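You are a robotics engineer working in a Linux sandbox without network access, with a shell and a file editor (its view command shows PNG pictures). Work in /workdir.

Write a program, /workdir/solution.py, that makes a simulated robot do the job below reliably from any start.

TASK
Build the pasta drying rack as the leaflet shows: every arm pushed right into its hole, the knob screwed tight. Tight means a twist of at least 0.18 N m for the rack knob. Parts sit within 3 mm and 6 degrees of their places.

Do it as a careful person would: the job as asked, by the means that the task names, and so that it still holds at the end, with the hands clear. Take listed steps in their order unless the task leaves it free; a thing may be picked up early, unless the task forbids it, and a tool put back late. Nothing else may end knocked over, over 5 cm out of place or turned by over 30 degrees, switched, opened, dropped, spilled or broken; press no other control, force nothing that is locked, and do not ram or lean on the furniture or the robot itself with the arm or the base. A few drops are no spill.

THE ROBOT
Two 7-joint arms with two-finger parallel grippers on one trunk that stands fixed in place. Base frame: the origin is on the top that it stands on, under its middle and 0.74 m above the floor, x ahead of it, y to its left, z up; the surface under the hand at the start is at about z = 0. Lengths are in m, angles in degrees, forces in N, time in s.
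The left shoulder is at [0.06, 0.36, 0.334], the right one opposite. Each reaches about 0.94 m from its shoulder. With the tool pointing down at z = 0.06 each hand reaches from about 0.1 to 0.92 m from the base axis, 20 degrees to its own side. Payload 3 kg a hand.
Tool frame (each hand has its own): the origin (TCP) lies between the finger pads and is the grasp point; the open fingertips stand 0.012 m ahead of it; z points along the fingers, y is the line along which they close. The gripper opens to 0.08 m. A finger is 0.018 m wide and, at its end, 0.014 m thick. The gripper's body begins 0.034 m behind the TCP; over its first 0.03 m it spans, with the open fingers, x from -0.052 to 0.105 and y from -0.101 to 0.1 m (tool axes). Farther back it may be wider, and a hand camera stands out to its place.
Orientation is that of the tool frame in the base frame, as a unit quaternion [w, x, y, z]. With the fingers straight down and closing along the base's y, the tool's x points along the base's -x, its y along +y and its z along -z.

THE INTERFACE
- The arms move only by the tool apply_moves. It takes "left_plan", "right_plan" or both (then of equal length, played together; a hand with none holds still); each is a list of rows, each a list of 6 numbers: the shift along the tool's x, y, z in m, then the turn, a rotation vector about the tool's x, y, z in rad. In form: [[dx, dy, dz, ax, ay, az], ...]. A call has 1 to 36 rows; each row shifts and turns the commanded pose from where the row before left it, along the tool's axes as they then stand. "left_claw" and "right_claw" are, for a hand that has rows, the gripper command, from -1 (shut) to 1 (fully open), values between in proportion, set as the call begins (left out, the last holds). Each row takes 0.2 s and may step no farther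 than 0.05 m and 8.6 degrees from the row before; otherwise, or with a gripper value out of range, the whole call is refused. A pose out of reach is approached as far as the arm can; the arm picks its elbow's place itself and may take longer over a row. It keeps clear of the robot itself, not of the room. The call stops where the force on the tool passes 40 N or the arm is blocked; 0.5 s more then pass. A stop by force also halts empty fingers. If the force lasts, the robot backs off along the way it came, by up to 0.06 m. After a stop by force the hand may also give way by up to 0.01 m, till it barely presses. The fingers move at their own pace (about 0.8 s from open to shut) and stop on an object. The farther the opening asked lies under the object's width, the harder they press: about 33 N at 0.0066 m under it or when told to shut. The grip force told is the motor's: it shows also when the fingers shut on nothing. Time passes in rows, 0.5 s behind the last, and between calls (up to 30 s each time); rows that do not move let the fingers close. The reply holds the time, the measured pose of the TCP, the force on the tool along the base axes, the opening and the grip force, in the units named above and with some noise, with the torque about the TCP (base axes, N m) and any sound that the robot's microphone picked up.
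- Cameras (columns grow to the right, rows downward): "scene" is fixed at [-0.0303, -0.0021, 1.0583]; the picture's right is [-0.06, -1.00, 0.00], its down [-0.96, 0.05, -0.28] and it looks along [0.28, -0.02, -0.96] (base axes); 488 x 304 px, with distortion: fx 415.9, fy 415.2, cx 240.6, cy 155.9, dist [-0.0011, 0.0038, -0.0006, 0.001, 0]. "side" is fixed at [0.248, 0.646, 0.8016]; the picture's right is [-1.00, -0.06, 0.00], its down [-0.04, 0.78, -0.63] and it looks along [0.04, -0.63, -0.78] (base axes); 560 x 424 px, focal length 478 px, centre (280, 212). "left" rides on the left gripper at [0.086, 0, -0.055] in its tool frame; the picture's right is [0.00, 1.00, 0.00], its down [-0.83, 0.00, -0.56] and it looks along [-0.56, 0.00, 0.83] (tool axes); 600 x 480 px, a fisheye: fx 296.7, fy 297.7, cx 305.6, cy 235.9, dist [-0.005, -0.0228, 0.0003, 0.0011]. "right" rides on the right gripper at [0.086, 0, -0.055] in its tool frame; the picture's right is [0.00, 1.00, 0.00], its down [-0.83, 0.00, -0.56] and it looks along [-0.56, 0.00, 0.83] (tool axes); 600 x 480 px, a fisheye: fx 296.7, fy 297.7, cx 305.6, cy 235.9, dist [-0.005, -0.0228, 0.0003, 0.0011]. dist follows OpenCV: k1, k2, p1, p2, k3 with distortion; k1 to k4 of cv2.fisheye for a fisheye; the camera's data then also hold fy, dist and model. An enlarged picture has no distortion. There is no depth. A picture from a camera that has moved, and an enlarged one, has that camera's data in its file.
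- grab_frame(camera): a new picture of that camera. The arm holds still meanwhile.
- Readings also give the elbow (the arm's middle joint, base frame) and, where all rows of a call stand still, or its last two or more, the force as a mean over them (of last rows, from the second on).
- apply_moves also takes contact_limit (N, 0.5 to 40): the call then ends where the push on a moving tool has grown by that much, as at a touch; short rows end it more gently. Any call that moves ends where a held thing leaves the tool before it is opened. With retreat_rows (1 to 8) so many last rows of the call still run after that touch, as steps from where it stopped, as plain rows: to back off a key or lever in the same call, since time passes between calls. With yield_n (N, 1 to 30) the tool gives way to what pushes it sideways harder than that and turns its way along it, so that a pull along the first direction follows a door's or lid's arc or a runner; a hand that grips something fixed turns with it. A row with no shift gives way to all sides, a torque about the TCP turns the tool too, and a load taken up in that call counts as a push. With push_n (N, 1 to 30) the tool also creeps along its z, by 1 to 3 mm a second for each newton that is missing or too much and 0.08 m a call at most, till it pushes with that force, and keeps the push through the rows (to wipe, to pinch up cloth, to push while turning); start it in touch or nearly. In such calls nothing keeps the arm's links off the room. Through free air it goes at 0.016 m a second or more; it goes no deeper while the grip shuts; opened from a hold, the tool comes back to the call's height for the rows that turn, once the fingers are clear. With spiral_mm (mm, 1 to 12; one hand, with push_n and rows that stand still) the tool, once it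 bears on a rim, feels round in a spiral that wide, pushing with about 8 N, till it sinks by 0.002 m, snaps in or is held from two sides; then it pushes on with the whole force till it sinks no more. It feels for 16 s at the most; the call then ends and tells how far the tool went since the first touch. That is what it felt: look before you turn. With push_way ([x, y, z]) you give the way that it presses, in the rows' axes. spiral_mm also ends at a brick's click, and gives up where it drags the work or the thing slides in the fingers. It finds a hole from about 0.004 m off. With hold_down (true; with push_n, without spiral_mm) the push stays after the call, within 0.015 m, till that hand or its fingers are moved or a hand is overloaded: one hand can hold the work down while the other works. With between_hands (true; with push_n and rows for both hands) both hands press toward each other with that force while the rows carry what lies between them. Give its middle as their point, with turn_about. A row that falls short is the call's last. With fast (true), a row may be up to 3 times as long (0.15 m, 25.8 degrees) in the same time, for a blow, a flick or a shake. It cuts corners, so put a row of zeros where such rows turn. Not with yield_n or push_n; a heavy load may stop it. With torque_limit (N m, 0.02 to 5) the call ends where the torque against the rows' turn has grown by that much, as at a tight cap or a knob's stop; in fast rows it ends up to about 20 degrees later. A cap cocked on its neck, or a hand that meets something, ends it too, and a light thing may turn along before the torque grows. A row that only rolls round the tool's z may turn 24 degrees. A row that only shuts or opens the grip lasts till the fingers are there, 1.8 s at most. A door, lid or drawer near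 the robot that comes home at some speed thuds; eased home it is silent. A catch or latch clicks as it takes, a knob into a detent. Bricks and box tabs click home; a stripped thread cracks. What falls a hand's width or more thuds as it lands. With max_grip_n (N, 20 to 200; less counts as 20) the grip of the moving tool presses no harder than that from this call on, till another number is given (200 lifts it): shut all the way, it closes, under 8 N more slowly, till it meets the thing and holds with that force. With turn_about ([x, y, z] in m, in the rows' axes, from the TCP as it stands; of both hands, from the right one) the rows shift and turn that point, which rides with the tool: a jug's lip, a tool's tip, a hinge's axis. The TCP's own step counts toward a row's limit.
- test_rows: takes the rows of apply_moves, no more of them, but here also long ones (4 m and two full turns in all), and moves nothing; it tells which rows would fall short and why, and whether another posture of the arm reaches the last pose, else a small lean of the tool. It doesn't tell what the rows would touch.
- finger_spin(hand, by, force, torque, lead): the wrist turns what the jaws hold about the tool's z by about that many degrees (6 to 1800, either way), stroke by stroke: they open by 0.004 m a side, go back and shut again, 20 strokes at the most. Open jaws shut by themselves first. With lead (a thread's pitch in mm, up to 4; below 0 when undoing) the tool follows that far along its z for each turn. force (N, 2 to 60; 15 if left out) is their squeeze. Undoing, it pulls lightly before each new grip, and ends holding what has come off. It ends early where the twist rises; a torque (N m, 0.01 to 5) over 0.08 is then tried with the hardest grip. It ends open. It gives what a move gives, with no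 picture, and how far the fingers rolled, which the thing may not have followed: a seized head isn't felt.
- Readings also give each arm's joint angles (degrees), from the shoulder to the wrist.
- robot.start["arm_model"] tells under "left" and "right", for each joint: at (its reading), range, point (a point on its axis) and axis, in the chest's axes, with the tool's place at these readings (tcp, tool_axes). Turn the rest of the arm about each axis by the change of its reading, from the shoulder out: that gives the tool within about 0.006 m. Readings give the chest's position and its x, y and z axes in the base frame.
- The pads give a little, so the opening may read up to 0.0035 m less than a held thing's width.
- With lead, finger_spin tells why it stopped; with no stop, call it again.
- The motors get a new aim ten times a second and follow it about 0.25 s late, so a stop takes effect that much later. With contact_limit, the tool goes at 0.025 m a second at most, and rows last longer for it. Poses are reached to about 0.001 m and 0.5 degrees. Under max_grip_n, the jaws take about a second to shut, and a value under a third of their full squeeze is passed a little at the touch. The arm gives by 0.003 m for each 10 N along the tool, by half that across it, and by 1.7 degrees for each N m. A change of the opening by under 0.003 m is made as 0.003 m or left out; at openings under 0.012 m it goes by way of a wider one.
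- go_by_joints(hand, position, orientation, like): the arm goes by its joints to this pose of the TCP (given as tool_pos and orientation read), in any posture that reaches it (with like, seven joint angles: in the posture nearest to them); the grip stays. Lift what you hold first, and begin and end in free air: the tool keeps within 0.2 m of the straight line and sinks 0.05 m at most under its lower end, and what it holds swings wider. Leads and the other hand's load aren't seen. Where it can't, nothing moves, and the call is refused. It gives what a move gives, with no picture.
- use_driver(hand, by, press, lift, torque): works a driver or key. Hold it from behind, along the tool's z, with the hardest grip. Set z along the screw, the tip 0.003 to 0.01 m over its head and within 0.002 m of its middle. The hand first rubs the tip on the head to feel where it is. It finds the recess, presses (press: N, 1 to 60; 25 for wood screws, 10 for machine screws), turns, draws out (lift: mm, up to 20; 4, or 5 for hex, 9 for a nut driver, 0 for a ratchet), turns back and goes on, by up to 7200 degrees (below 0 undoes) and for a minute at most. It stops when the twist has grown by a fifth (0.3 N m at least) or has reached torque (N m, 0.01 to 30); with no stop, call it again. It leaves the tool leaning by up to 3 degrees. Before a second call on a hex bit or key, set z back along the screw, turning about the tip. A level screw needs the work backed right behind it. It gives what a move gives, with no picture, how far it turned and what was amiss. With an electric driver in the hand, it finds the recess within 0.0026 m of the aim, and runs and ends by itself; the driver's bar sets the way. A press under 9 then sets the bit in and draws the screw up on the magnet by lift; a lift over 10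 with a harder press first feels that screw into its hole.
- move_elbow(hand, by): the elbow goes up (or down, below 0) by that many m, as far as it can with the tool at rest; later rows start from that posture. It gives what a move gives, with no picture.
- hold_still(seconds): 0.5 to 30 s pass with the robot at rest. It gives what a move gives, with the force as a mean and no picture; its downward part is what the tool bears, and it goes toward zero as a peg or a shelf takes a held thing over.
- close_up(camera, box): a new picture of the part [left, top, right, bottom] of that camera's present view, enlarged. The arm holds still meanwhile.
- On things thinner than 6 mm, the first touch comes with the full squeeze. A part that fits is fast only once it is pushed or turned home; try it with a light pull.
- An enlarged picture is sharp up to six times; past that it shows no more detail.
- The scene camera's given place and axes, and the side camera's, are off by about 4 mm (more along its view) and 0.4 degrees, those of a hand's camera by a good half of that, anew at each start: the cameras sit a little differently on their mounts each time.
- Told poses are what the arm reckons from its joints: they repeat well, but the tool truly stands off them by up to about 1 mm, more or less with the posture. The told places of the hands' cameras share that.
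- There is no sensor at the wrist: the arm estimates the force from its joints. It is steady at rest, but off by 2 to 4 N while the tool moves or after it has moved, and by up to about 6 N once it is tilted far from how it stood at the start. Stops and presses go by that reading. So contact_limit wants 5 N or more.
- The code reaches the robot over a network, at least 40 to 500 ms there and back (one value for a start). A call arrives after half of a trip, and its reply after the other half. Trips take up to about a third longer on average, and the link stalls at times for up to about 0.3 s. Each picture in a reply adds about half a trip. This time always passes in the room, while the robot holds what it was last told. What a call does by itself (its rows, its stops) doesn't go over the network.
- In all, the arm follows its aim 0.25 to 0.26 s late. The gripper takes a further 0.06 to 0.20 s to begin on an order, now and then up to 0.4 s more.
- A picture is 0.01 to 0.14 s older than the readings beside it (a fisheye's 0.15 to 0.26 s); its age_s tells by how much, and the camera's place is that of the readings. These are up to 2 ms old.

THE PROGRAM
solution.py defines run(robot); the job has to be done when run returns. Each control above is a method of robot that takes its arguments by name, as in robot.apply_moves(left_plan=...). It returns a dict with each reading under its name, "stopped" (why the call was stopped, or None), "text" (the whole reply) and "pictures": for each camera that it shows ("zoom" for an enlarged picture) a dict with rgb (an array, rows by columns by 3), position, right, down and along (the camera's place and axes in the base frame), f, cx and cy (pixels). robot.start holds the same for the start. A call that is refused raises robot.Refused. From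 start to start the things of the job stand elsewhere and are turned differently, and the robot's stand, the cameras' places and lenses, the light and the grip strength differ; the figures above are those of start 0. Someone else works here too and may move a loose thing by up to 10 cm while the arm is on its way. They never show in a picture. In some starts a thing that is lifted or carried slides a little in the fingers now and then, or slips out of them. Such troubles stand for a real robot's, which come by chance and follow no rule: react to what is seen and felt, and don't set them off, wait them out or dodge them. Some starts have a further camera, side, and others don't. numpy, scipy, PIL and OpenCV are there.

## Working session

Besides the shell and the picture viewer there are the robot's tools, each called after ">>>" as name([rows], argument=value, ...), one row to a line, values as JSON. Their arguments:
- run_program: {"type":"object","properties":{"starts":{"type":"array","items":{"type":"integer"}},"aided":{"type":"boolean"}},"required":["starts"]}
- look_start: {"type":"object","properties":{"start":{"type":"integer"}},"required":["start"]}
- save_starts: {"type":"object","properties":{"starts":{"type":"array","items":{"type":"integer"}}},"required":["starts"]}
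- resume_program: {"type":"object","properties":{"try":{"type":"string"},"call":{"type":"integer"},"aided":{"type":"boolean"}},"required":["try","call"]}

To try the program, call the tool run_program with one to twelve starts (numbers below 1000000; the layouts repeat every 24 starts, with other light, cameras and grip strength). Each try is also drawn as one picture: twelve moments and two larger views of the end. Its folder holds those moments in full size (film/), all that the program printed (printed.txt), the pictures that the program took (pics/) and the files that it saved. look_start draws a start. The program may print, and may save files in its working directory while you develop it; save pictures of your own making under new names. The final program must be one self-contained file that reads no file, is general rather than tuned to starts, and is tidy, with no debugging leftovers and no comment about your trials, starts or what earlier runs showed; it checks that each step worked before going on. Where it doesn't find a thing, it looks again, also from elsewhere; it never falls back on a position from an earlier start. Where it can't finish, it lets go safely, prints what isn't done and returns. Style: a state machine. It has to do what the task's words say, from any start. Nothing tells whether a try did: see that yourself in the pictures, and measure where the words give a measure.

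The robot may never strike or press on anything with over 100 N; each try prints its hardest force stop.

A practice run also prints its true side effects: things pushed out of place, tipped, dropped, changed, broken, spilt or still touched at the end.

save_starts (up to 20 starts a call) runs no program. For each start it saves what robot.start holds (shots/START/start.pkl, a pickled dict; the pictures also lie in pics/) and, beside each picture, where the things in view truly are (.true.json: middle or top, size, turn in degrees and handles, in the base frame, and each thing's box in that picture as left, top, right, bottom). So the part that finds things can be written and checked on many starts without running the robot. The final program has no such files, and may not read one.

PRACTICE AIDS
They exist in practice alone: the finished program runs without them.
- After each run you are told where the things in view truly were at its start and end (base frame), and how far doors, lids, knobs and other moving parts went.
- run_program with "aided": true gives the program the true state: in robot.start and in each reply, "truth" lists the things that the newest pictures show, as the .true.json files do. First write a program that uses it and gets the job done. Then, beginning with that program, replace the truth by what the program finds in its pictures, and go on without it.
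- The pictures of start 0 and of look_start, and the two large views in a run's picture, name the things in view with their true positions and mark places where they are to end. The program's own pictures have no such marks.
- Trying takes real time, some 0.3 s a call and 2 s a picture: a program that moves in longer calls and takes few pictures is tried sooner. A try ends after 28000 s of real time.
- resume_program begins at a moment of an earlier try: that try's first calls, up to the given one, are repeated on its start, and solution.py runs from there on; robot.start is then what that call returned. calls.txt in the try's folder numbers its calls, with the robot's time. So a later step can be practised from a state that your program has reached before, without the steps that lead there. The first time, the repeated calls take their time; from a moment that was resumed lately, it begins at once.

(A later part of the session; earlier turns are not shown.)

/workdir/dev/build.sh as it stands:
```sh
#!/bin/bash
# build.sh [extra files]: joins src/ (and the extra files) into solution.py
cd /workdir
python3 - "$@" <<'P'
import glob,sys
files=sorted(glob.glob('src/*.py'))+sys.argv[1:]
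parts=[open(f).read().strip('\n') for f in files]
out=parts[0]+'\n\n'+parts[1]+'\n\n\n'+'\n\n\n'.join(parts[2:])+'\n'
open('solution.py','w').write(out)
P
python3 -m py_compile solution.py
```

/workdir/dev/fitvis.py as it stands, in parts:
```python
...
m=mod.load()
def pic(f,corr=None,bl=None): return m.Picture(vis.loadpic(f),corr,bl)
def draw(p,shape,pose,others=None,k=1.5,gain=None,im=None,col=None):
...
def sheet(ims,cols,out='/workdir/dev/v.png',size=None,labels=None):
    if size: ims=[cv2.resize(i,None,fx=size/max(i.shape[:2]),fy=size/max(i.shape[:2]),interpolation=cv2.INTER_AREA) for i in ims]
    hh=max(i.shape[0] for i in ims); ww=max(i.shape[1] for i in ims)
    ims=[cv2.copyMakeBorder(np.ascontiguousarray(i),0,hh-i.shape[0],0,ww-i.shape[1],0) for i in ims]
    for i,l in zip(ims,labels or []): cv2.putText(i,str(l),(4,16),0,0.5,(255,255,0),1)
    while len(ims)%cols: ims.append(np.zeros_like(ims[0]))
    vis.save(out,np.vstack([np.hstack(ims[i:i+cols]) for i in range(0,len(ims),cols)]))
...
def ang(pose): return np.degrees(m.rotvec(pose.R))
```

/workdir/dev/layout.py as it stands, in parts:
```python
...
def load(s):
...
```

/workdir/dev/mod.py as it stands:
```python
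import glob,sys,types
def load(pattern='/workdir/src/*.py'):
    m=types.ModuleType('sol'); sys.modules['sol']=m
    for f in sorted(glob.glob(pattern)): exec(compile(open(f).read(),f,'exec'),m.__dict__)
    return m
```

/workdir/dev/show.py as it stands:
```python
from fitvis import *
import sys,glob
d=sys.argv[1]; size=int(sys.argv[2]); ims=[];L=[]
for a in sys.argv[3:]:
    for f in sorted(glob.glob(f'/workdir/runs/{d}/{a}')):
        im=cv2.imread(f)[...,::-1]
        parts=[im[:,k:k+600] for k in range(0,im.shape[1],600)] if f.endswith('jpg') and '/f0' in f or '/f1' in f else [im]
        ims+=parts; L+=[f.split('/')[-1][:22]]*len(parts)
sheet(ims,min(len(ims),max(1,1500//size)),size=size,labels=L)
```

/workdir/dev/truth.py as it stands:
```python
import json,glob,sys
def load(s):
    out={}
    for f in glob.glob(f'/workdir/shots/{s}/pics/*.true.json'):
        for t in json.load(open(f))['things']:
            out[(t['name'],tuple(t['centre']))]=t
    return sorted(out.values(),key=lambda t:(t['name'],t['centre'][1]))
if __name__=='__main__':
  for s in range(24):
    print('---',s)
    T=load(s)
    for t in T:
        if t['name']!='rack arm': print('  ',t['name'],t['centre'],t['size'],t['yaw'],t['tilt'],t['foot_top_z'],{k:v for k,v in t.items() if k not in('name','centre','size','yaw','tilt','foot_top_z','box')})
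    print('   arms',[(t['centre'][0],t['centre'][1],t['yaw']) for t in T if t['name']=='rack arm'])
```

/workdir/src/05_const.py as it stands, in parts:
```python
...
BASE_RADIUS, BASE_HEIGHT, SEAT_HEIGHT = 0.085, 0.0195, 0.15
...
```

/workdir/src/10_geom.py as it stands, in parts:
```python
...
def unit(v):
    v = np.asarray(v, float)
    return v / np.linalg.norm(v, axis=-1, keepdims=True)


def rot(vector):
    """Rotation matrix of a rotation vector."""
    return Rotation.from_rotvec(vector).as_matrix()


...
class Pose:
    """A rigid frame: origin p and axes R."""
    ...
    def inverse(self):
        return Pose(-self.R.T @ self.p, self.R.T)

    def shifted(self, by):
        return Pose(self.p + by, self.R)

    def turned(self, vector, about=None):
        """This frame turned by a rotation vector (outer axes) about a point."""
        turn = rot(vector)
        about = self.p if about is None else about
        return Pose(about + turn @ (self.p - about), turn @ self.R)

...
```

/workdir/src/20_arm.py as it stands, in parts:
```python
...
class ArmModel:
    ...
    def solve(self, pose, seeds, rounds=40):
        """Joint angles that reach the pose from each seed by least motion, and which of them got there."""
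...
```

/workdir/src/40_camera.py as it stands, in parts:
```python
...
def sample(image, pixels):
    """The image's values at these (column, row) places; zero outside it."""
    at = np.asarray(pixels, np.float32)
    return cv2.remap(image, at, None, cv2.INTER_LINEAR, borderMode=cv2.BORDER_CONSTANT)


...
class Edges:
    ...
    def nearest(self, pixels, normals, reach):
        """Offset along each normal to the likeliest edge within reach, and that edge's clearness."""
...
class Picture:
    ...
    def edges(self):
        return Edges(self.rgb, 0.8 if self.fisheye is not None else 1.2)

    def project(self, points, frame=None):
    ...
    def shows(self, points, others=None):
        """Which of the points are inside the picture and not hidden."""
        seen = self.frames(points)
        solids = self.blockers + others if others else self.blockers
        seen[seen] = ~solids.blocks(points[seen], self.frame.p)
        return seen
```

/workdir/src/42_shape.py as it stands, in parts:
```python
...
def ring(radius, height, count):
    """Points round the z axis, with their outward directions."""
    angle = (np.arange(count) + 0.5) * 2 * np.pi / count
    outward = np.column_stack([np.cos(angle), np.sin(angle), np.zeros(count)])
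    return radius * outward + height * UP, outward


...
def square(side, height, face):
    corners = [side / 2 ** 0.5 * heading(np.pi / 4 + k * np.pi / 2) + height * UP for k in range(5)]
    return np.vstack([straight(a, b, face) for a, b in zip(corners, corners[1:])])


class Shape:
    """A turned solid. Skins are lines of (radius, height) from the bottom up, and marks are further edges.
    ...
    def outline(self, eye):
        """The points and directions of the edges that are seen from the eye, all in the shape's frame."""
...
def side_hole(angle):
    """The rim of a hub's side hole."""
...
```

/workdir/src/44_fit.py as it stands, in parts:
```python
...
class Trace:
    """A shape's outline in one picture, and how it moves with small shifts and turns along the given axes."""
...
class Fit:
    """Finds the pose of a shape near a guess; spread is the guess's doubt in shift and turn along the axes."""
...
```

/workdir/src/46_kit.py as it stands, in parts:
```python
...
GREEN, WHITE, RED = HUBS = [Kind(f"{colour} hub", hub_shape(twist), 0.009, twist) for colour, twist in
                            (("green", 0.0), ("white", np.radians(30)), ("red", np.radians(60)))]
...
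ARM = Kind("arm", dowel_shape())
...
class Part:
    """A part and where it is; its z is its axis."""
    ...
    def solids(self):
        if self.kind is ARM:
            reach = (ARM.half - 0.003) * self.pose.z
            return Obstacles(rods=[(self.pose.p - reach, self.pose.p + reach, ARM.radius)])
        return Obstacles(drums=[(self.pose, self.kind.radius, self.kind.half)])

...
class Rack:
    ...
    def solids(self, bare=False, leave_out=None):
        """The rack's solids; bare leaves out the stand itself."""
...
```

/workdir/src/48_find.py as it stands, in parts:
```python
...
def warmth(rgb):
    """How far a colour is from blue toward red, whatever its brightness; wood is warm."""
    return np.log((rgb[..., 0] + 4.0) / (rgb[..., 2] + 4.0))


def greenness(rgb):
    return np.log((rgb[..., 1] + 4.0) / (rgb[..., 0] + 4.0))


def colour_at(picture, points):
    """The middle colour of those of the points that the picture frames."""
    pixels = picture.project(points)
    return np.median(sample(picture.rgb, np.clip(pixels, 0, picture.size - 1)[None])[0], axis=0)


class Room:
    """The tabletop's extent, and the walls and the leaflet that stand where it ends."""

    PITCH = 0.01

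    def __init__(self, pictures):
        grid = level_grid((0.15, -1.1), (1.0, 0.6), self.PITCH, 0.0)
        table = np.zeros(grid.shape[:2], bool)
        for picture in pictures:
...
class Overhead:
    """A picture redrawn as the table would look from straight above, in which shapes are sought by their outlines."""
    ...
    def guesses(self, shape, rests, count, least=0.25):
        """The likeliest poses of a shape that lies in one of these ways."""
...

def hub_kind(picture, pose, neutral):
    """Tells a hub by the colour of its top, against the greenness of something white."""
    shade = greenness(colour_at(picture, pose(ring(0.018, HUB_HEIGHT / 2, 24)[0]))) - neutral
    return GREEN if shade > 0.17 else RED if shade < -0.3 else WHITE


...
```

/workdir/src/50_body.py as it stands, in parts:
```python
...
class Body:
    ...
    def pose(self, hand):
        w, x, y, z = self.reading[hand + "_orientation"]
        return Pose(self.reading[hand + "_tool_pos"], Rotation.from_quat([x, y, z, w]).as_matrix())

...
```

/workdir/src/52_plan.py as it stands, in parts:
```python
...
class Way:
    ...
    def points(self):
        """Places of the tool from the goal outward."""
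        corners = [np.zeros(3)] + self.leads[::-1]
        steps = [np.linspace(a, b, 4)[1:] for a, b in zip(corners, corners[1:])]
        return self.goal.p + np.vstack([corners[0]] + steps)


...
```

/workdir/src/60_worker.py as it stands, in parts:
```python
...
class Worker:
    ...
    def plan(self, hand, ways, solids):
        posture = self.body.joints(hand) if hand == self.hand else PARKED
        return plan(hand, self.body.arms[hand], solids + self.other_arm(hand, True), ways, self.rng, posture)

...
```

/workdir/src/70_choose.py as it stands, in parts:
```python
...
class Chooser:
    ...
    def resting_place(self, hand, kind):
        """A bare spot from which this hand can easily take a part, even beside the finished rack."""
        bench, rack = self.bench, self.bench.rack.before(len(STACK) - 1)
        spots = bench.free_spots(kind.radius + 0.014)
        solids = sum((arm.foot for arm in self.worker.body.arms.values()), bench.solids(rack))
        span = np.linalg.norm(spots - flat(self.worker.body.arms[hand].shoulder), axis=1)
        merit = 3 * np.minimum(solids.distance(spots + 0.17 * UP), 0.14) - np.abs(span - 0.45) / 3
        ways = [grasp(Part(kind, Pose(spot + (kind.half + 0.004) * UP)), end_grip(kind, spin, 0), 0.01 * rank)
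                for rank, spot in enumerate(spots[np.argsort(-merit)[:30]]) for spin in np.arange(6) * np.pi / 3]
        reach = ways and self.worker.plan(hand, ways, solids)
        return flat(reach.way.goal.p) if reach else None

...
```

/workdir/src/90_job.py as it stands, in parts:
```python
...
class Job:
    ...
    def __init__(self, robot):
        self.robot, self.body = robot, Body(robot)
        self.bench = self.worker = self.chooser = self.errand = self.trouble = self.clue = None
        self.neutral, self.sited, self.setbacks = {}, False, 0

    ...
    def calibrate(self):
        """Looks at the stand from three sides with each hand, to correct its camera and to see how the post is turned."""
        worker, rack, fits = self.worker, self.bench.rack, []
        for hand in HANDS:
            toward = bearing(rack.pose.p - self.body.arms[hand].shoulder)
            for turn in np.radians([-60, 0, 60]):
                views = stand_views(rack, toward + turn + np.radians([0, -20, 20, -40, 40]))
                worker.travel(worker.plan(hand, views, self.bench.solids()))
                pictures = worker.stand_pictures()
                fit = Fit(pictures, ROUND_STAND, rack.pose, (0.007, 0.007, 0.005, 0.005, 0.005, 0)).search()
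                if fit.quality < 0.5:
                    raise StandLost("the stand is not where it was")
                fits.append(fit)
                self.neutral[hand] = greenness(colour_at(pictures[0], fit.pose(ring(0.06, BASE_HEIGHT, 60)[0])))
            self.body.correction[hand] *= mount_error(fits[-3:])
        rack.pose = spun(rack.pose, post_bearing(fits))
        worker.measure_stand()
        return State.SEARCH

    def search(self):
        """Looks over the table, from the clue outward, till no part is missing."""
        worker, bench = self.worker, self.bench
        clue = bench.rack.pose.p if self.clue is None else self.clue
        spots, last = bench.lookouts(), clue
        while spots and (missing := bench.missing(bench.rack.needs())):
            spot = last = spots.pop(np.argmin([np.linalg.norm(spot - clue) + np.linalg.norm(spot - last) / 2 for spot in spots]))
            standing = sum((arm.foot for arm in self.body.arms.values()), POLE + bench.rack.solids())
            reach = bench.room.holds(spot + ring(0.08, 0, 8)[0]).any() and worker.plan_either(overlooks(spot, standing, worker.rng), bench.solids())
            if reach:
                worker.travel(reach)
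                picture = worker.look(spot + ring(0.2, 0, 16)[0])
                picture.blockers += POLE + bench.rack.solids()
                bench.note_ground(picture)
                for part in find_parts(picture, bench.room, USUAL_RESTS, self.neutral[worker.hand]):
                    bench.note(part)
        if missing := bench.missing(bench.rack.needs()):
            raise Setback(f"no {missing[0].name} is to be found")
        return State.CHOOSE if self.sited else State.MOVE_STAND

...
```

```bash
cd /workdir && grep -v "fit calib\|fit post_b\|fit <list" runs/021_start19/log.txt | cut -c1-700 | tail -22; ./py dev/show.py 021_start19 700 bare.png
```

```text
   47   47.3 c38   fit measure_stand q0.83 s1.00 p[290.4, -16.6, -0.1] d[3.9, -1.1, -0.1] [0.0, -0.0, 0.0] yaw0.7 true ack stand [0.4, -0.6, -141.1] yaw -179.0 tilt 0
   47   47.3 c38 CALIBRATE -> SEARCH {'left': ([-1.9, 1.6, 2.9], [-0.21, 0.01, 0.08]), 'right': ([1.3, -2.8, -2.8], [-0.34, -0.02, -0.06])} yaw 0.7
   49   54.0 c40   at right 0.84 [254.4, 70.7, 390.0] dq 3.0
   57   62.0 c43   at right 0.93 [339.2, -154.8, 390.6] dq 0.0
   64   68.5 c46   at right 0.93 [479.7, -204.8, 389.8] dq 0.0
   70   74.8 c49   at right 0.88 [479.6, -15.7, 390.2] dq 1.0
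   76   81.0 c52   at right 0.84 [325.7, 189.6, 390.0] dq 1.0
   83   87.7 c55   at right 0.61 [149.7, 34.8, 390.1] dq 1.0
   90   94.0 c58   at right 0.88 [135.7, -119.1, 390.6] dq 1.0
   98  101.2 c61   at right 0.93 [325.3, -308.9, 390.6] dq 0.0
  102  101.2 c62 SEARCH -> MOVE_STAND spa(0.364,-0.187,13,q1.26) arm(0.397,-0.234,23,q1.06) arm(0.478,-0.270,17,q0.85) arm(0.389,0.221,21,q1.34) arm(0.389,0.180,22,q1.37) arm(0.390,0.140,23,q1.36) red(0.249,0.239,23,q1.46) gre(0.146,0.133,14,q1.37) whi(0.249,0.329,24,q1.01) arm(0.391,0.299,23,q1.29) arm(0.391,0.340,23,q1.24) arm(0.391,0.259,23,q1.20) spa(0.252,-0.230,19,q1.30) kno(0.232,-0.428,22,q1.17) arm(0.400,-0.314,25,q1.16) arm(0.401,-0.353,23,q1.22) arm(0.402,-0.393,24,q1.17) arm(0.399,-0.273,23,q1.19) arm(0.404,-0.433,24,q1.06)
  105  101.2 c62 MOVE_STAND -> CHOOSE 
  108  101.2 c62 CHOOSE -> PICK spacer [251.6, -229.9, 19.2] left SET_DOWN None score 0.89 q[42.0, 36.0, 31.0, 110.0, -26.0, 42.0, -62.0]
  118  120.2 c67   at left 0.89 [253.2, -230.9, 105.7] dq 1.0
  120  120.2 c68   fit measure q0.71 s1.00 p[251.6, -229.8, 21.7] d[-0.0, 0.1, 2.5] [-0.8, 0.0, -0.0] yaw0.0 true ck spacer [0.6, 0.2, 2.7] yaw -111.0 tilt 0
  122  124.2 c70   feel left 0.3 F [0.5, 0.2, 3.2] off [0.3, 0.2, 0.3]
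  123  125.4 c71   shut 0.0286
  126  127.4 c73   fit measure_grip q0.74 s0.86 p[251.7, -230.6, 95.7] d[0.1, -0.3, 0.8] [-0.1, 0.2, 0.0] yaw0.0 true ck spacer [0.7, 0.4, 1.7] yaw -111.0 tilt 0
  126  127.4 c73 PICK -> SET_DOWN 
  128  127.4 c73 SETBACK set_down there is no bare spot
  128  127.4 c73 RECOVER -> FINISH 
  128  127.4 c73 FINISH -> END 
```

View /workdir/dev/v.png

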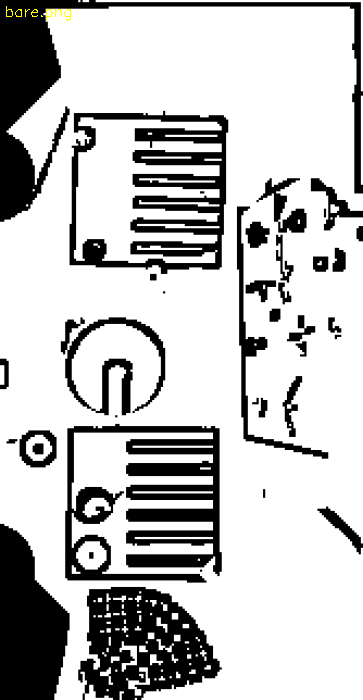

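```bash
cd /workdir && cat > /tmp/t17.py <<'P'
from fitvis import *
import layout,truth,glob
for s in range(24):
  b,room,rack,parts=layout.load(s); out=[]
  for cam in ('scene',):
    p=b.lens[cam]; p.blockers=b.solids()
    def col(pts):
        pts=pts[p.shows(pts)]
        return m.colour_at(p,pts) if len(pts)>3 else None
    n=col(rack.pose(m.ring(0.06,0.0195,60)[0]))
    if n is None: continue
    w=[col(q.pose(np.linspace(-0.07,0.07,15)[:,None]*m.UP)) for q in parts if q.kind is m.ARM]
    w=[m.warmth(c)-m.warmth(n) for c in w if c is not None]
    hub={q.kind.name[:3]:col(q.pose(m.ring(0.018,0.013,24)[0])) for q in parts if q.kind in m.HUBS}
    print(s,n,np.round(np.percentile(w,[0,50,100]),2),{k:(round(float(m.warmth(c)-m.warmth(n)),2),round(float(m.greenness(c)-m.greenness(n)),2)) for k,c in hub.items() if c is not None})
P
./py /tmp/t17.py; ./py dev/show.py 021_start19 500 pics/058_zoom.png pics/078_zoom.png 'f0068*'
```

```text
0 [203. 175. 153.] [0.38 0.44 0.59] {'gre': (-0.12, 0.44), 'red': (1.18, -1.1), 'whi': (-0.0, 0.01)}
1 [193.  170.  145.5] [0.36 0.4  0.5 ] {'gre': (-0.19, 0.58), 'red': (1.3, -1.18), 'whi': (-0.01, 0.02)}
2 [207.5 175.5 148.5] [0.07 0.23 1.02] {'gre': (-0.08, 0.18), 'red': (0.72, -0.71), 'whi': (-0.02, 0.02)}
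3 [158.  164.  161.5] [-0.37 -0.18  0.07] {'gre': (-0.32, 0.62), 'red': (0.8, -0.76)}
4 [190.5 167.5 141.5] [0.33 0.38 0.58] {'gre': (-0.18, 0.54), 'red': (0.76, -0.73), 'whi': (-0.01, 0.01)}
5 [168.  147.5 127.5] [0.28 0.34 0.51] {'gre': (-0.17, 0.46), 'red': (1.2, -1.13), 'whi': (-0.02, 0.01)}
6 [184. 166. 144.] [0.23 0.32 0.51] {'gre': (-0.13, 0.52), 'red': (0.95, -0.91), 'whi': (0.02, 0.0)}
7 [190. 167. 148.] [0.24 0.32 0.57] {'gre': (-0.22, 0.67), 'red': (0.74, -0.74), 'whi': (-0.02, 0.02)}
8 [160.  143.  126.5] [0.35 0.43 0.71] {'gre': (-0.11, 0.26), 'red': (1.19, -1.1), 'whi': (-0.01, 0.01)}
9 [188.  167.5 146. ] [0.29 0.34 0.43] {'gre': (-0.24, 0.65), 'red': (1.06, -0.99), 'whi': (0.01, 0.01)}
10 [209.5 182.  154. ] [0.14 0.27 0.69] {'gre': (-0.2, 0.53), 'red': (0.91, -0.92), 'whi': (-0.02, 0.0)}
11 [184.5 160.  133. ] [0.13 0.21 0.49] {'gre': (-0.17, 0.58), 'red': (1.22, -1.14), 'whi': (-0.03, 0.02)}
12 [205.5 175.5 152.5] [0.32 0.37 0.58] {'gre': (-0.17, 0.55), 'red': (0.65, -0.65), 'whi': (-0.01, 0.02)}
13 [233.5 193.5 163.5] [0.13 0.22 0.48] {'gre': (-0.28, 0.72), 'red': (0.7, -0.68), 'whi': (-0.04, 0.04)}
14 [174.5 155.  137. ] [0.29 0.34 0.65] {'gre': (-0.07, 0.18), 'red': (0.64, -0.64), 'whi': (0.0, 0.0)}
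15 [194.  179.5 154.5] [-0.09  0.18  0.62] {'gre': (-0.11, 0.38), 'red': (0.97, -0.92), 'whi': (-0.01, 0.0)}
16 [191. 175. 152.] [-0.28  0.13  0.8 ] {'gre': (-0.08, 0.26), 'red': (0.97, -0.92), 'whi': (-0.01, 0.02)}
17 [180. 167. 148.] [0.17 0.24 0.48] {'gre': (-0.33, 0.75), 'red': (1.02, -0.92)}
18 [201.  183.  156.5] [-0.09  0.03  0.13] {'gre': (-0.15, 0.47), 'red': (1.14, -1.08), 'whi': (-0.0, 0.0)}
19 [193.5 178.  164. ] [-0.35  0.16  0.65] {'gre': (-0.2, 0.59), 'red': (1.22, -1.13), 'whi': (-0.01, 0.02)}
20 [182.  156.5 134.5] [0.29 0.36 0.61] {'gre': (-0.11, 0.35), 'red': (0.83, -0.81), 'whi': (-0.02, 0.01)}
21 [184.5 170.5 152. ] [0.28 0.35 0.57] {'gre': (-0.13, 0.35), 'red': (0.76, -0.74), 'whi': (-0.02, 0.01)}
22 [161. 143. 120.] [0.27 0.35 0.48] {'gre': (-0.25, 0.66), 'red': (0.72, -0.73), 'whi': (-0.02, 0.0)}
23 [216. 180. 150.] [0.13 0.28 0.63] {'gre': (-0.17, 0.55), 'red': (0.75, -0.73), 'whi': (-0.0, 0.01)}
```

View /workdir/dev/v.png

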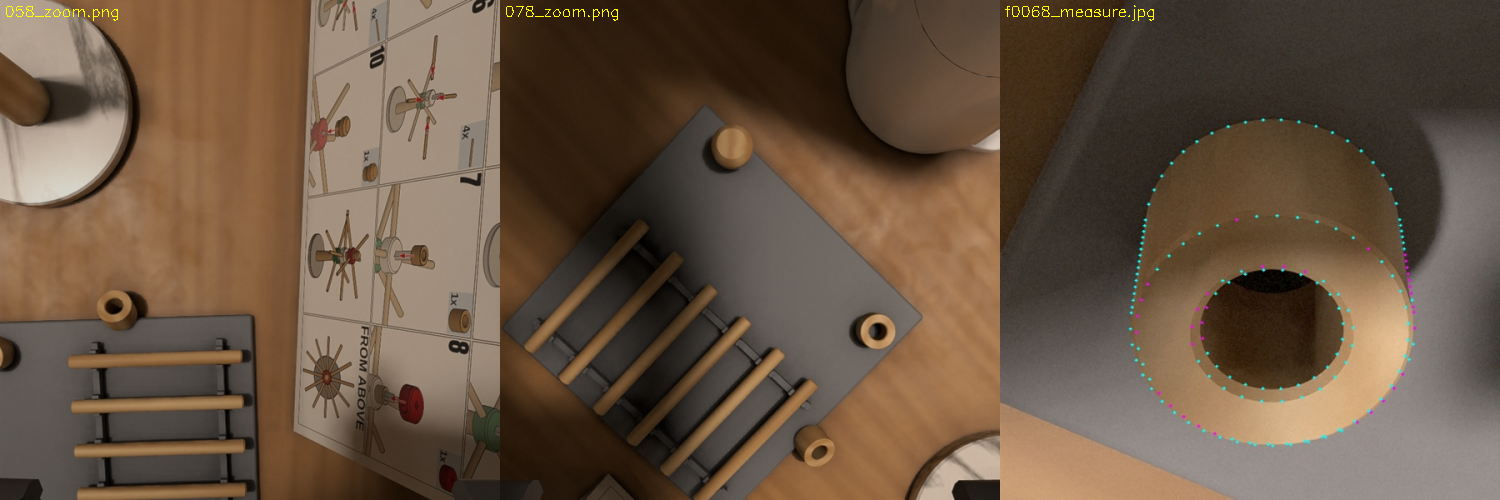

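```bash
cd /workdir && cat > dev/ed.py <<'P'
def sub(f,a,b):
    f='/workdir/src/'+f; s=open(f).read(); assert s.count(a)==1,(f,s.count(a),a); open(f,'w').write(s.replace(a,b))
def cut(f,a,b,new):
    "replace from the start of a up to (not including) b"
    f='/workdir/src/'+f; s=open(f).read(); i=s.index(a); j=s.index(b,i) if b else len(s); open(f,'w').write(s[:i]+new+s[j:])
P
./py - <<'P'
from ed import *
cut('48_find.py','def colour_at','class Room','''def colours_at(picture, points):
    return sample(picture.rgb, np.clip(picture.project(points), 0, picture.size - 1)[None])[0]


''')
cut('48_find.py','def hub_kind',None,'''def kind_by_colour(picture, kind, pose, white):
    """Tells the hubs apart, and the other parts from what is not of wood, against the colour of something white."""
    inside = np.vstack([ring(0.65 * kind.radius, z, 8)[0] for z in np.linspace(-0.85, 0.85, 9) * kind.half])
    colours = colours_at(picture, pose(inside))
    if kind not in HUBS:
        return kind if np.percentile(warmth(colours), 20) > warmth(white) + 0.15 else None
    shade = np.median(greenness(colours)) - greenness(white)
    return GREEN if shade > 0.12 else RED if shade < -0.4 else WHITE


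def find_parts(picture, room, rests, white):
    """The parts that lie wholly in the picture; the same one may be found more than once."""
    overhead, parts = Overhead(picture, room), []
    for kind, poses, spread, count in rests:
        for score, guess in overhead.guesses(kind.rough, poses, count):
            fit = Fit([picture], kind.rough, guess, spread, guess.R).search(480)
            if fit.quality > 0.58 and fit.seen > 0.92 and (kind is not ARM or fit.ends > 0.25):
                if found := kind_by_colour(picture, kind, fit.pose, white):
                    parts.append(Part(found, fit.pose, fit.quality + score / 2))
    return parts
''')
sub('90_job.py','self.neutral[hand] = greenness(colour_at(pictures[0], fit.pose(ring(0.06, BASE_HEIGHT, 60)[0])))','self.white[hand] = np.median(colours_at(pictures[0], fit.pose(ring(0.06, BASE_HEIGHT, 60)[0])), axis=0)')
sub('90_job.py','self.neutral, self.sited','self.white, self.sited')
sub('90_job.py','self.neutral[worker.hand]','self.white[worker.hand]')
sub('70_choose.py','reach = ways and self.worker.plan(hand, ways, solids)','reach = ways and self.worker.plan(hand, ways, bench.solids(rack))')
P
dev/build.sh dev/hook.py
```

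```text
(no output)
```

>>> run_program(starts=[19], aided=true)

```text
start 19: the program ran to its end; ended at 218 s after 127 calls; force stops 0; side effects: rack hub0 is still touched; picture: runs/022_start19/film.png
truly, at the start (base frame, m): pasta rack stand middle [0.29, -0.016, 0.141], turned -179.0 degrees; green rack hub middle [0.146, 0.134, 0.013], turned 118.0 degrees; rack arm middle [0.39, 0.34, 0.024], turned 0.0 degrees; rack arm middle [0.396, -0.234, 0.024], turned 2.0 degrees; rack arm middle [0.39, 0.3, 0.024], turned 0.0 degrees; rack arm middle [0.397, -0.273, 0.024], turned 2.0 degrees; rack spacer middle [0.251, -0.23, 0.019], turned -111.0 degrees; white rack hub middle [0.248, 0.33, 0.021], turned -60.0 degrees; rack arm middle [0.39, 0.26, 0.024], turned 0.0 degrees; rack arm middle [0.398, -0.313, 0.024], turned 2.0 degrees; rack arm middle [0.39, 0.22, 0.024], turned 0.0 degrees; rack arm middle [0.4, -0.353, 0.024], turned 2.0 degrees; rack spacer middle [0.361, -0.192, 0.016], turned 17.0 degrees; red rack hub middle [0.248, 0.24, 0.021], turned -30.0 degrees; rack arm middle [0.39, 0.18, 0.024], turned 0.0 degrees; rack arm middle [0.401, -0.393, 0.024], turned 2.0 degrees
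truly, at the end (base frame, m): pasta rack stand middle [0.29, -0.016, 0.141], turned -179.0 degrees; green rack hub middle [0.288, -0.015, 0.298], turned 92.0 degrees; rack arm middle [0.39, 0.34, 0.024], turned 0.0 degrees; rack arm middle [0.396, -0.234, 0.024], turned 2.0 degrees; rack arm middle [0.39, 0.3, 0.024], turned 0.0 degrees; rack arm middle [0.397, -0.273, 0.024], turned 2.0 degrees; rack spacer middle [0.497, 0.465, 0.011], turned 3.0 degrees; white rack hub middle [0.248, 0.33, 0.021], turned -60.0 degrees; rack arm middle [0.39, 0.26, 0.024], turned 0.0 degrees; rack arm middle [0.398, -0.313, 0.024], turned 2.0 degrees; rack arm middle [0.39, 0.22, 0.024], turned 0.0 degrees; rack arm middle [0.4, -0.353, 0.024], turned 2.0 degrees; rack spacer middle [0.361, -0.192, 0.016], turned 17.0 degrees; red rack hub middle [0.248, 0.24, 0.021], turned -30.0 degrees; rack arm middle [0.39, 0.18, 0.024], turned 0.0 degrees; rack arm middle [0.401, -0.393, 0.024], turned 2.0 degrees
the green hub doesn't go onto the post
```

```bash
cd /workdir && grep -v "fit calib\|fit post_b\|fit <list" runs/022_start19/log.txt | cut -c1-220 | tail -n +21; ls runs/022_start19/*.jpg | tail -5; ./py dev/show.py 022_start19 500 $(cd runs/022_start19; ls *.jpg | tail -4)
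```

```text
  127  103.2 c62 MOVE_STAND -> CHOOSE 
  131  103.2 c62 CHOOSE -> PICK spacer [252.8, -231.1, 18.2] left SET_DOWN None score 0.89 q[44.0, 35.0, 29.0, 111.0, -26.0, 40.0, -61.0]
  144  123.5 c67   at left 0.89 [251.6, -230.5, 105.1] dq 0.0
  145  123.5 c68   fit measure q0.71 s1.00 p[251.4, -229.7, 21.6] d[-1.3, 1.3, 3.5] [0.2, 1.6, 0.0] yaw-0.0 true ck spacer [0.4, 0.3, 2.6] yaw -111.0 tilt 0
  148  127.8 c70   feel left -0.5 F [0.9, -0.1, 1.0] off [0.7, -0.1, -0.5]
  149  129.0 c71   shut 0.0286
  153  131.2 c73   fit measure_grip q0.68 s0.87 p[251.1, -228.3, 96.0] d[0.6, 0.3, 1.2] [-0.5, -0.6, -0.0] yaw0.0 true ck spacer [1.1, 0.7, 2.0] yaw -111.0 tilt 0
  153  131.2 c73 PICK -> SET_DOWN 
  158  135.0 c74 REFUSED go_by_joints it found no way there; nothing moved
  174  146.8 c81   at left 0.90 [497.1, 466.5, 101.8] dq 1.0
  176  146.8 c82   fit measure_grip q0.61 s0.88 p[496.5, 467.4, 90.3] d[0.9, 0.5, -0.2] [0.2, 0.2, 0.0] yaw105.0 true ck spacer [-1.5, 1.4, 1.3] yaw 3.0 tilt 1
  179  148.7 c84 STOP apply_moves stopped in row 5 (left hand): the force on the tool changed by as much as was asked; the commanded pose now lies on the row's line, as far along as the tool got
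  179  150.7 c84   feel left 3.5 F [0.5, 0.6, 0.8] off [-0.5, -0.0, 3.5]
  181  153.3 c86 SET_DOWN -> CHOOSE 
  183  153.3 c86 CHOOSE -> PICK knob [231.6, -428.9, 22.3] right SET_DOWN None score 0.19 q[-13.0, -1.0, -11.0, 163.0, 2.0, 53.0, 4.0]
  191  164.9 c91   at right 0.19 [269.5, -448.7, 91.7] dq 1.0
  192  164.9 c92   fit measure q0.99 s1.00 p[231.5, -427.5, 26.3] d[-0.2, 1.3, 4.1] [1.2, -0.7, 0.0] yaw0.0 true rack arm [-169.5, -34.5, 2.3] yaw 2.0 tilt 0
  195  169.1 c94   feel left -0.8 F [2.3, -0.6, 3.2] off [-0.0, 0.7, -0.6]
  196  170.5 c95   shut 0.0326
  200  172.7 c97   fit measure_grip q0.78 s1.00 p[269.8, -448.0, 88.8] d[0.0, 0.6, -0.2] [0.2, -0.1, 0.2] yaw-0.1 true rack arm [-131.2, -55.0, 64.8] yaw 2.0 tilt 0
  200  172.7 c97 PICK -> SET_DOWN 
  206  178.6 c100   at right 0.70 [501.3, -488.1, 89.6] dq 2.0
  207  178.6 c101   fit measure_grip q0.73 s0.98 p[501.7, -489.6, 83.1] d[1.7, -1.2, 0.3] [-0.0, -0.1, -0.0] yaw89.9 true rack arm [100.7, -96.6, 59.1] yaw 2.0 tilt 0
  210  180.4 c103 STOP apply_moves stopped in row 5 (right hand): the force on the tool changed by as much as was asked; the commanded pose now lies on the row's line, as far along as the tool got
  210  182.3 c103   feel left 4.5 F [3.2, 0.5, 0.9] off [0.0, 0.5, 4.5]
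  211  185.0 c105 SET_DOWN -> CHOOSE 
  212  185.0 c105 CHOOSE -> PICK green hub [145.8, 133.6, 14.7] right THREAD None score 0.82 q[47.0, 20.0, 31.0, 135.0, -18.0, 30.0, -72.0]
  218  194.2 c109   at right 0.82 [147.7, 135.4, 98.5] dq 1.0
  219  194.2 c110   fit measure q0.87 s1.00 p[147.3, 133.9, 14.1] d[1.5, 0.4, -0.6] [1.2, -1.3, 0.0] yaw-0.0 true  rack hub [1.3, -0.1, 1.1] yaw 118.0 tilt 0
  222  198.4 c112   feel left 0.3 F [2.1, 0.1, -1.0] off [0.8, -0.2, 0.3]
  223  200.3 c113   shut 0.0564
  227  202.3 c115   fit measure_grip q0.72 s1.00 p[148.7, 134.7, 88.3] d[0.1, 0.5, -0.0] [-0.2, 0.1, -0.0] yaw-0.1 true  rack hub [1.7, -0.3, 1.3] yaw 118.0 tilt 0
  227  202.3 c115   fit measure_grip q0.78 s1.00 p[148.7, 134.7, 88.3] d[0.0, -0.0, 0.0] [-0.0, 0.0, -0.4] yaw27.1 true  rack hub [1.7, -0.3, 1.3] yaw 118.0 tilt 0
  227  202.3 c115 PICK -> THREAD 
  234  208.3 c118   at right 0.96 [290.2, -16.5, 359.6] dq 1.0
  237  208.3 c120   fit measure_stand q0.86 s1.00 p[290.7, -16.9, -0.3] d[0.7, -0.1, -0.1] [0.0, -0.1, -0.0] yaw0.8 true ack stand [0.7, -0.9, -141.3] yaw -179.0 tilt 0
  239  208.3 c121   fit measure_grip q0.76 s1.00 p[289.9, -16.5, 350.3] d[0.5, -0.3, 0.1] [0.1, 0.1, 0.0] yaw0.9 true  rack hub [1.9, -1.5, 1.3] yaw 91.0 tilt 0
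  239  208.3 c121   fit measure_grip q0.78 s1.00 p[289.9, -16.5, 350.3] d[-0.0, 0.0, -0.0] [0.0, 0.0, 0.6] yaw0.6 true  rack hub [1.9, -1.5, 1.3] yaw 91.0 tilt 0
  246  214.7 c125 STOP apply_moves stopped in row 6 (right hand): the force on the tool changed by as much as was asked; the commanded pose now lies on the row's line, as far along as the tool got
  246  216.7 c125   feel left 32.0 F [0.9, -0.3, -0.3] off [0.3, -0.6, 32.0]
  248  217.7 c126 SETBACK thread the green hub doesn't go onto the post
  248  217.7 c126 RECOVER -> FINISH 
  248  217.7 c126 FINISH -> END 
runs/022_start19/f0101_measure_grip.jpg
runs/022_start19/f0110_measure.jpg
runs/022_start19/f0115_measure_grip.jpg
runs/022_start19/f0120_measure_stand.jpg
runs/022_start19/f0121_measure_grip.jpg
```

View /workdir/dev/v.png

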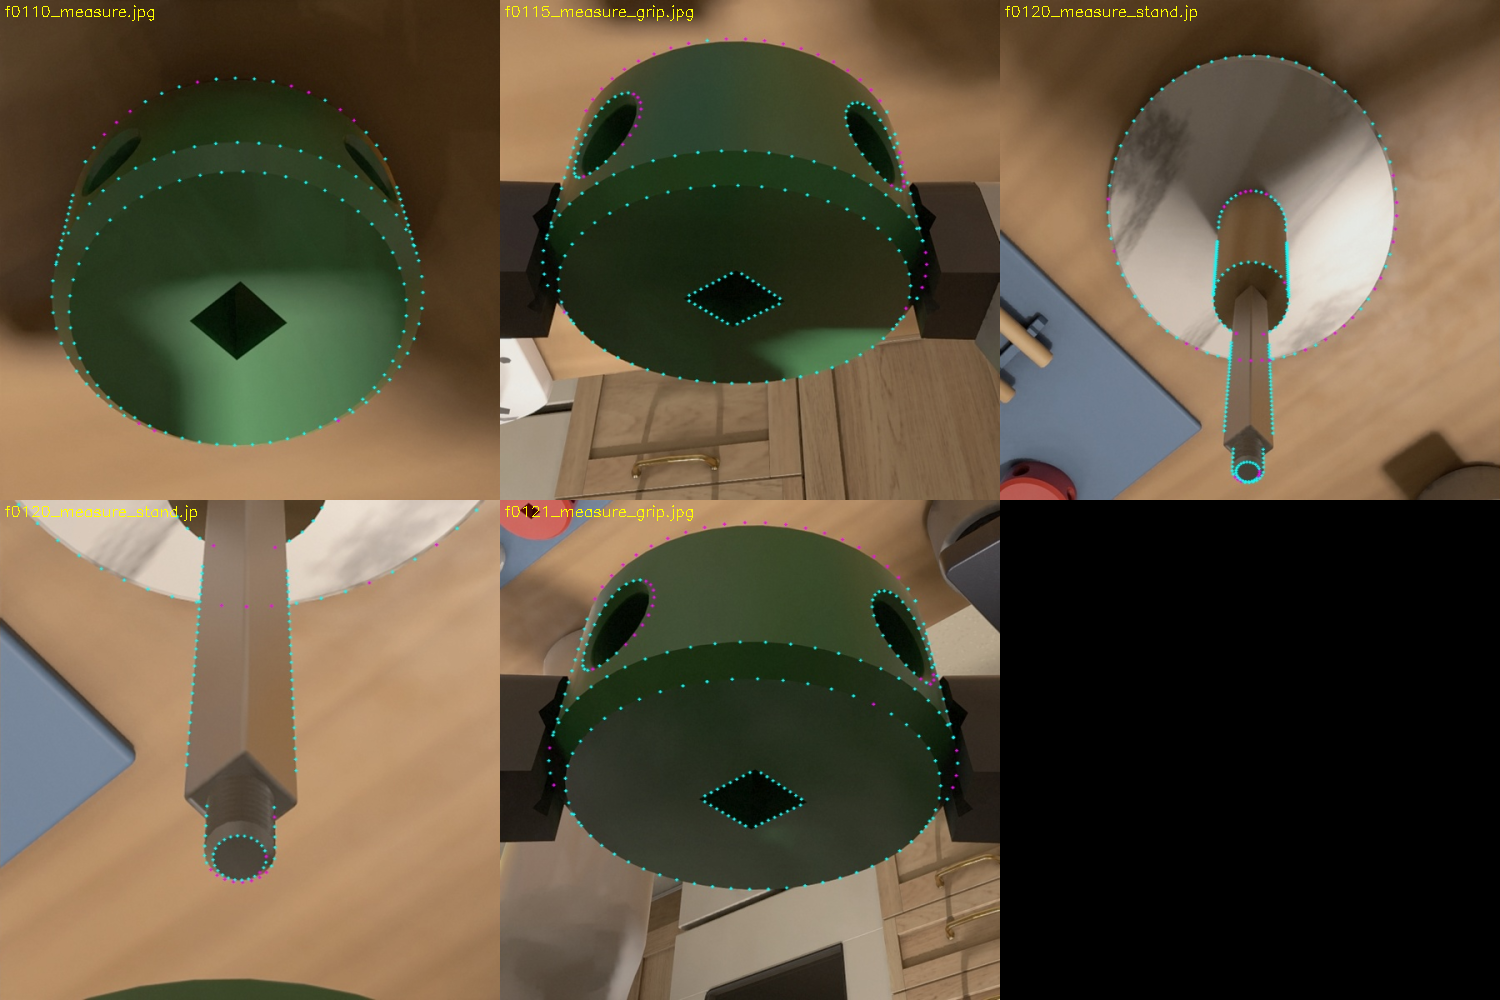

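```bash
cd /workdir && sed -n 1,80p dev/dims.py | cut -c1-200; ls runs/022_start19/pics | grep -v json | tail -8; cat runs/022_start19/pics/$(ls runs/022_start19/pics | grep zoom.json | tail -1); ls runs/022_start19/pics | tail -4
```

```text
from fitvis import *
import pickle
from scipy.optimize import least_squares
from scipy.spatial import cKDTree
log=pickle.load(open('/workdir/runs/015_start5/log.pkl','rb'))
UP=m.UP; d=np.radians
D=dict(hr=.029,hb=.003,hz=.003,hh=.026,hs=.0104,hole=.0068,holez=0.,
 br=.085,bh=.022,bb=.002,c0=.019,c1=.0155,seat=.15,ps=.01,pt=.27,st=.281,sr=.004,sr2=.003,
 dr=.006,dc=.001,dl=.15,
 kn=.014,kh1=.0115,kr=.0175,kh2=.022,kr2=.0175,kh3=.03,kt=.0123,kh=.037,
 pr=.015,ph=.022,pb=.0075,pb2=.0088,pc=.0008)
fixed={'hr','hh','dl','pr','ph','br','st'}
def shapes(D):
    g=type('G',(),D); out={}
    r,h=g.hr,g.hh/2; m.HOLE_RIM=g.hole
    holes=[m.side_hole(d(60)+k*np.pi/2) for k in range(4)]
    for x in holes: x[:,0,2]+=g.holez
    out['red']=m.Shape([[(0,-h),(r,-h),(r,h-g.hz),(r-g.hb,h),(0,h)]],[m.square(g.hs,h,UP)]+holes,step=.0015)
    body=[(0,0),(g.br,0),(g.br,g.bh-g.bb),(g.br-g.bb,g.bh),(g.c0,g.bh),(g.c1,g.seat),(0.005,g.seat)]
    stud=[(g.sr,g.pt),(g.sr,g.st-0.001),(g.sr2,g.st),(0,g.st)]
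    marks=[m.square(g.ps,g.pt,UP)]
    for a in np.arange(4)*np.pi/2:
        c=g.ps/2**.5*m.heading(a+np.pi/4); marks.append(m.straight(c+g.seat*UP,c+g.pt*UP,m.heading(a),m.heading(a+np.pi/2)))
    out['stand']=m.Shape([body,stud],marks,solid=body+[(0.005,g.pt)]+stud,step=.0013)
    r,h=g.dr,g.dl/2
    out['dowel']=m.Shape([[(0,-h),(r-g.dc,-h),(r,g.dc-h),(r,h-g.dc),(r-g.dc,h),(0,h)]],step=.0007)
    out['knob']=m.Shape([[(0,0),(g.kn,0),(g.kn,g.kh1),(g.kr,g.kh2),(g.kr2,g.kh3),(g.kt,g.kh),(0,g.kh)]],step=.0013)
    r,h=g.pr,g.ph/2
    bs=[m.crease(p,np.cross(UP,o),UP) for p,o in [m.ring(g.pb2,h,40),m.ring(g.pb,h-(g.pb2-g.pb),40)]]
    out['spacer']=m.Shape([[(0,-h),(r,-h),(r,h-g.pc),(r-g.pc,h),(0,h)]],bs,step=.0013)
    return out
P0={'stand':m.Pose((.334,-.051,0),m.rot(d(-120)*UP)),'red':m.Pose((.245,.203,.021),m.rot(d(28)*UP)),'dowel':m.Pose((.39,.26,.024),m.rot([0,np.pi/2,0])),'knob':m.Pose((.24,-.41,.008)),'spacer':m.Pose((
def pose6(x): return m.Pose(x[:3],m.rot(x[3:]))
names=list(P0); free=[k for k in D if k not in fixed]
x=np.zeros(12+4*len(names)+len(free)+3*len(log))
views=[i for i in range(len(log)) if i not in (30,31,32)]
stations={}
for i,l in enumerate(log): stations.setdefault(tuple(l[3]),len(stations))
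x=np.zeros(12+4*len(names)+len(free)+3*len(stations))
def unpack(x):
    C={'left':pose6(x[:6]),'right':pose6(x[6:12])}
    P={n:P0[n].turned(x[15+4*k]*UP).shifted(x[12+4*k:15+4*k]) for k,n in enumerate(names)}
    o=12+4*len(names); DD=dict(D)
    for k,n in enumerate(free): DD[n]=D[n]+x[o+k]
    return C,P,DD,x[o+len(free):].reshape(-1,3)
sig=np.array([.003,.003,.005,.005,.005,.005]*2+[.0008,.0008,.0001,.02]*3+[.01,.01,.0001,.001]+[.0008,.0008,.0001,.001]+[.002]*len(free)+[.0004]*3*len(stations))
pics={i:m.Picture(log[i][2]) for i in views}
def setcam(i,C,E): pics[i].frame=(pics[i].told*C[log[i][1]]).shifted(E[stations[tuple(log[i][3])]])
for it in range(6):
    C,P,DD,E=unpack(x); S=shapes(DD); obs={}
    for i in views:
        n=log[i][0]; setcam(i,C,E); pose=P[n]
        if it<2:
            pose=m.Fit([pics[i]],S[n],P[n],np.array([.003,.003,.003,.003,.003,.02])/(1+2*it)).search(600).pose
        t=m.Trace(pics[i],S[n],pose,np.eye(3),None); miss,clear=pics[i].edges.nearest(t.pixels,t.normals,[6,5,4,3,2,2][it])
        ok=clear>0.5; obs[i]=(t.pixels[ok]+miss[ok,None]*t.normals[ok],t.pixels[ok],t.normals[ok],pose.inverse()(t.points[ok]))
    def model(x):
        C,P,DD,E=unpack(x); S=shapes(DD); out=[]
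        for i in views:
            n=log[i][0]; setcam(i,C,E); pts,tg=S[n].outline(P[n].inverse()(pics[i].frame.p))
            e,_,nr,loc=obs[i]; j=cKDTree(pts).query(loc)[1]
            a=pics[i].project(P[n](pts[j])); b=pics[i].project(P[n](pts[j]+1e-5*tg[j])); nn=m.unit((b-a)[:,::-1]*(1,-1)); nn*=np.sign((nn*nr).sum(1))[:,None]
            out.append(((e-a)*nn).sum(1))
        return np.concatenate(out)
    for k in range(2):
        r=model(x); J=np.stack([np.clip((model(x+1e-6*np.eye(len(x))[j])-r)/1e-6,-3e4,3e4) for j in range(len(x))],1); st=np.zeros(len(x))
        for _ in range(8):
            w=1/(1+((r+J@st)/[3,2,1.5,1,1,1][it])**2)/2
            st=np.linalg.solve(J.T@(J*w[:,None])+np.diag(sig**-2),-J.T@(w*r)-x/sig**2)
        x+=st
    print(it,len(r),np.median(abs(r)),flush=True)
C,P,DD,E=unpack(x); S=shapes(DD)
print('cam',x[:3],np.degrees(x[3:6]),x[6:9],np.degrees(x[9:12]))
for n in names: print(n,P[n].p,ang(P[n]))
print({k:round(float(v)*1000,2) for k,v in DD.items()}); print((E*1000).round(1).tolist())
sel=[0,1,10,16,17,22,23,26,29,33,37,36]
for i in views: setcam(i,C,E)
sheet([draw(pics[i],S[log[i][0]],P[log[i][0]],k=1,gain=.7)[::-1,::-1] for i in sel],4,size=480,labels=sel)
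116_zoom.png
122_zoom.png
126_zoom.png
137_zoom.png
142_zoom.png
147_zoom.png
148_zoom.png
149_zoom.png
{"position": [0.3546, -0.0736, 0.4146], "right": [-0.6582, -0.7528, -0.0053], "down": [-0.6274, 0.5445, 0.5567], "along": [-0.4162, 0.3698, -0.8306], "f": 803.7, "cx": 314.7, "cy": -30.2, "age_s": 0.208}148_zoom.json
148_zoom.png
149_zoom.json
149_zoom.png
```

```bash
cd /workdir && cat > dev/free.py <<'P'
from fitvis import *
from scipy.spatial import cKDTree
UP=m.UP
def freefit(pics,poses,factory,D,free,sig=0.001,its=5,spin=False):
    "one pose per picture, shared dims"
    D=dict(D); n=len(pics); x=np.zeros(6*n+len(free))
    def unpack(x):
        DD=dict(D)
        for k,nm in enumerate(free): DD[nm]=D[nm]+x[6*n+k]
        return [p.turned(x[6*i+3:6*i+6]).shifted(x[6*i:6*i+3]) for i,p in enumerate(poses)],DD
    sg=np.array(([.01]*3+[.05]*3)*n+[sig]*len(free))
    for it in range(its):
        P,DD=unpack(x); S=factory(DD); obs=[]
        for p,po in zip(pics,P):
            t=m.Trace(p,S,po,np.eye(3),None); miss,clear=p.edges.nearest(t.pixels,t.normals,[5,4,3,3,2,2,2][it]); ok=clear>0.4
            obs.append((t.pixels[ok]+miss[ok,None]*t.normals[ok],t.normals[ok],po.inverse()(t.points[ok])))
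        def model(x):
            P,DD=unpack(x); S=factory(DD); out=[]
            for p,po,(e,nr,loc) in zip(pics,P,obs):
                pts,tg=S.outline(po.inverse()(p.frame.p)); j=cKDTree(pts).query(loc)[1]
                a=p.project(po(pts[j])); b=p.project(po(pts[j]+1e-5*tg[j])); nn=m.unit((b-a)[:,::-1]*(1,-1)); nn*=np.sign((nn*nr).sum(1))[:,None]
                out.append(((e-a)*nn).sum(1))
            return np.concatenate(out)
        r=model(x); J=np.stack([np.clip((model(x+1e-6*np.eye(len(x))[j])-r)/1e-6,-3e4,3e4) for j in range(len(x))],1); st=np.zeros(len(x))
        for _ in range(8):
            w=1/(1+((r+J@st)/[3,2,1.5,1,1,1,1][it])**2)/2
            st=np.linalg.solve(J.T@(J*w[:,None])+np.diag(sg**-2),-J.T@(w*r)-x/sg**2)
        x+=st
    P,DD=unpack(x); print('median',np.median(abs(model(x))).round(2),{k:round(float(DD[k])*1000,2) for k in free})
    return P,factory(DD)
P
cat > /tmp/t18.py <<'P'
from free import *
C=m.Pose(np.array([1.3,-2.8,-2.8])/1e3,m.rot(np.radians([-.34,-.02,-.06])))
pics=[pic(f'/workdir/runs/022_start19/pics/{n}_zoom.png',C) for n in (137,142,149)]
poses=[m.Pose(np.array(p)/1e3,m.rot(np.radians(y)*UP)) for p,y in (([147.3,133.9,14.1],28),([148.7,134.7,88.3],27.1),([289.9,-16.5,350.3],0.6))]
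def fac(D):
    g=type('G',(),D); r,h=g.hr,g.hh/2; m.HOLE_RIM=g.hole
    holes=[m.side_hole(k*np.pi/2) for k in range(4)]
    for x in holes: x[:,0,2]+=g.holez
    return m.Shape([[(0,-h),(r-g.bb,-h),(r,g.bb-h),(r,h-g.hz),(r-g.hb,h),(0,h)]],[m.square(g.hs,h,UP)]+holes,step=.0015,rounded=[g.bb-h,-h])
D=dict(hr=.029,hb=.003,hz=.003,hh=.026,hs=.0106,hole=.0071,holez=0.,bb=0.0005)
for free in (['hb','hz','hs','hole','holez','bb'],['hb','hz','hs','hole','holez','bb','hh'],):
    P,S=freefit(pics,poses,fac,D,free)
    for a,b in zip(P,poses): print(((a.p-b.p)*1e3).round(2),ang(a).round(2))
sheet([draw(p,S,po,k=1.5,gain=.6) for p,po in zip(pics[1:],P[1:])],2)
P
./py /tmp/t18.py
```

```text
median 0.25 {'hb': 3.01, 'hz': 3.03, 'hs': 10.67, 'hole': 6.86, 'holez': -0.06, 'bb': 0.82}
[-0.4   0.02  0.09] [ 0.08  0.03 27.7 ]
[-0.37 -0.02  0.05] [ 0.18  0.49 27.75]
[-0.33  0.12  0.03] [ 0.1  -0.12  1.33]
median 0.25 {'hb': 3.01, 'hz': 3.03, 'hs': 10.67, 'hole': 6.86, 'holez': -0.12, 'bb': 0.69, 'hh': 25.87}
[-0.4   0.02  0.15] [ 0.08  0.03 27.7 ]
[-0.36 -0.02  0.11] [ 0.18  0.49 27.75]
[-0.33  0.12  0.09] [ 0.1  -0.13  1.33]
```

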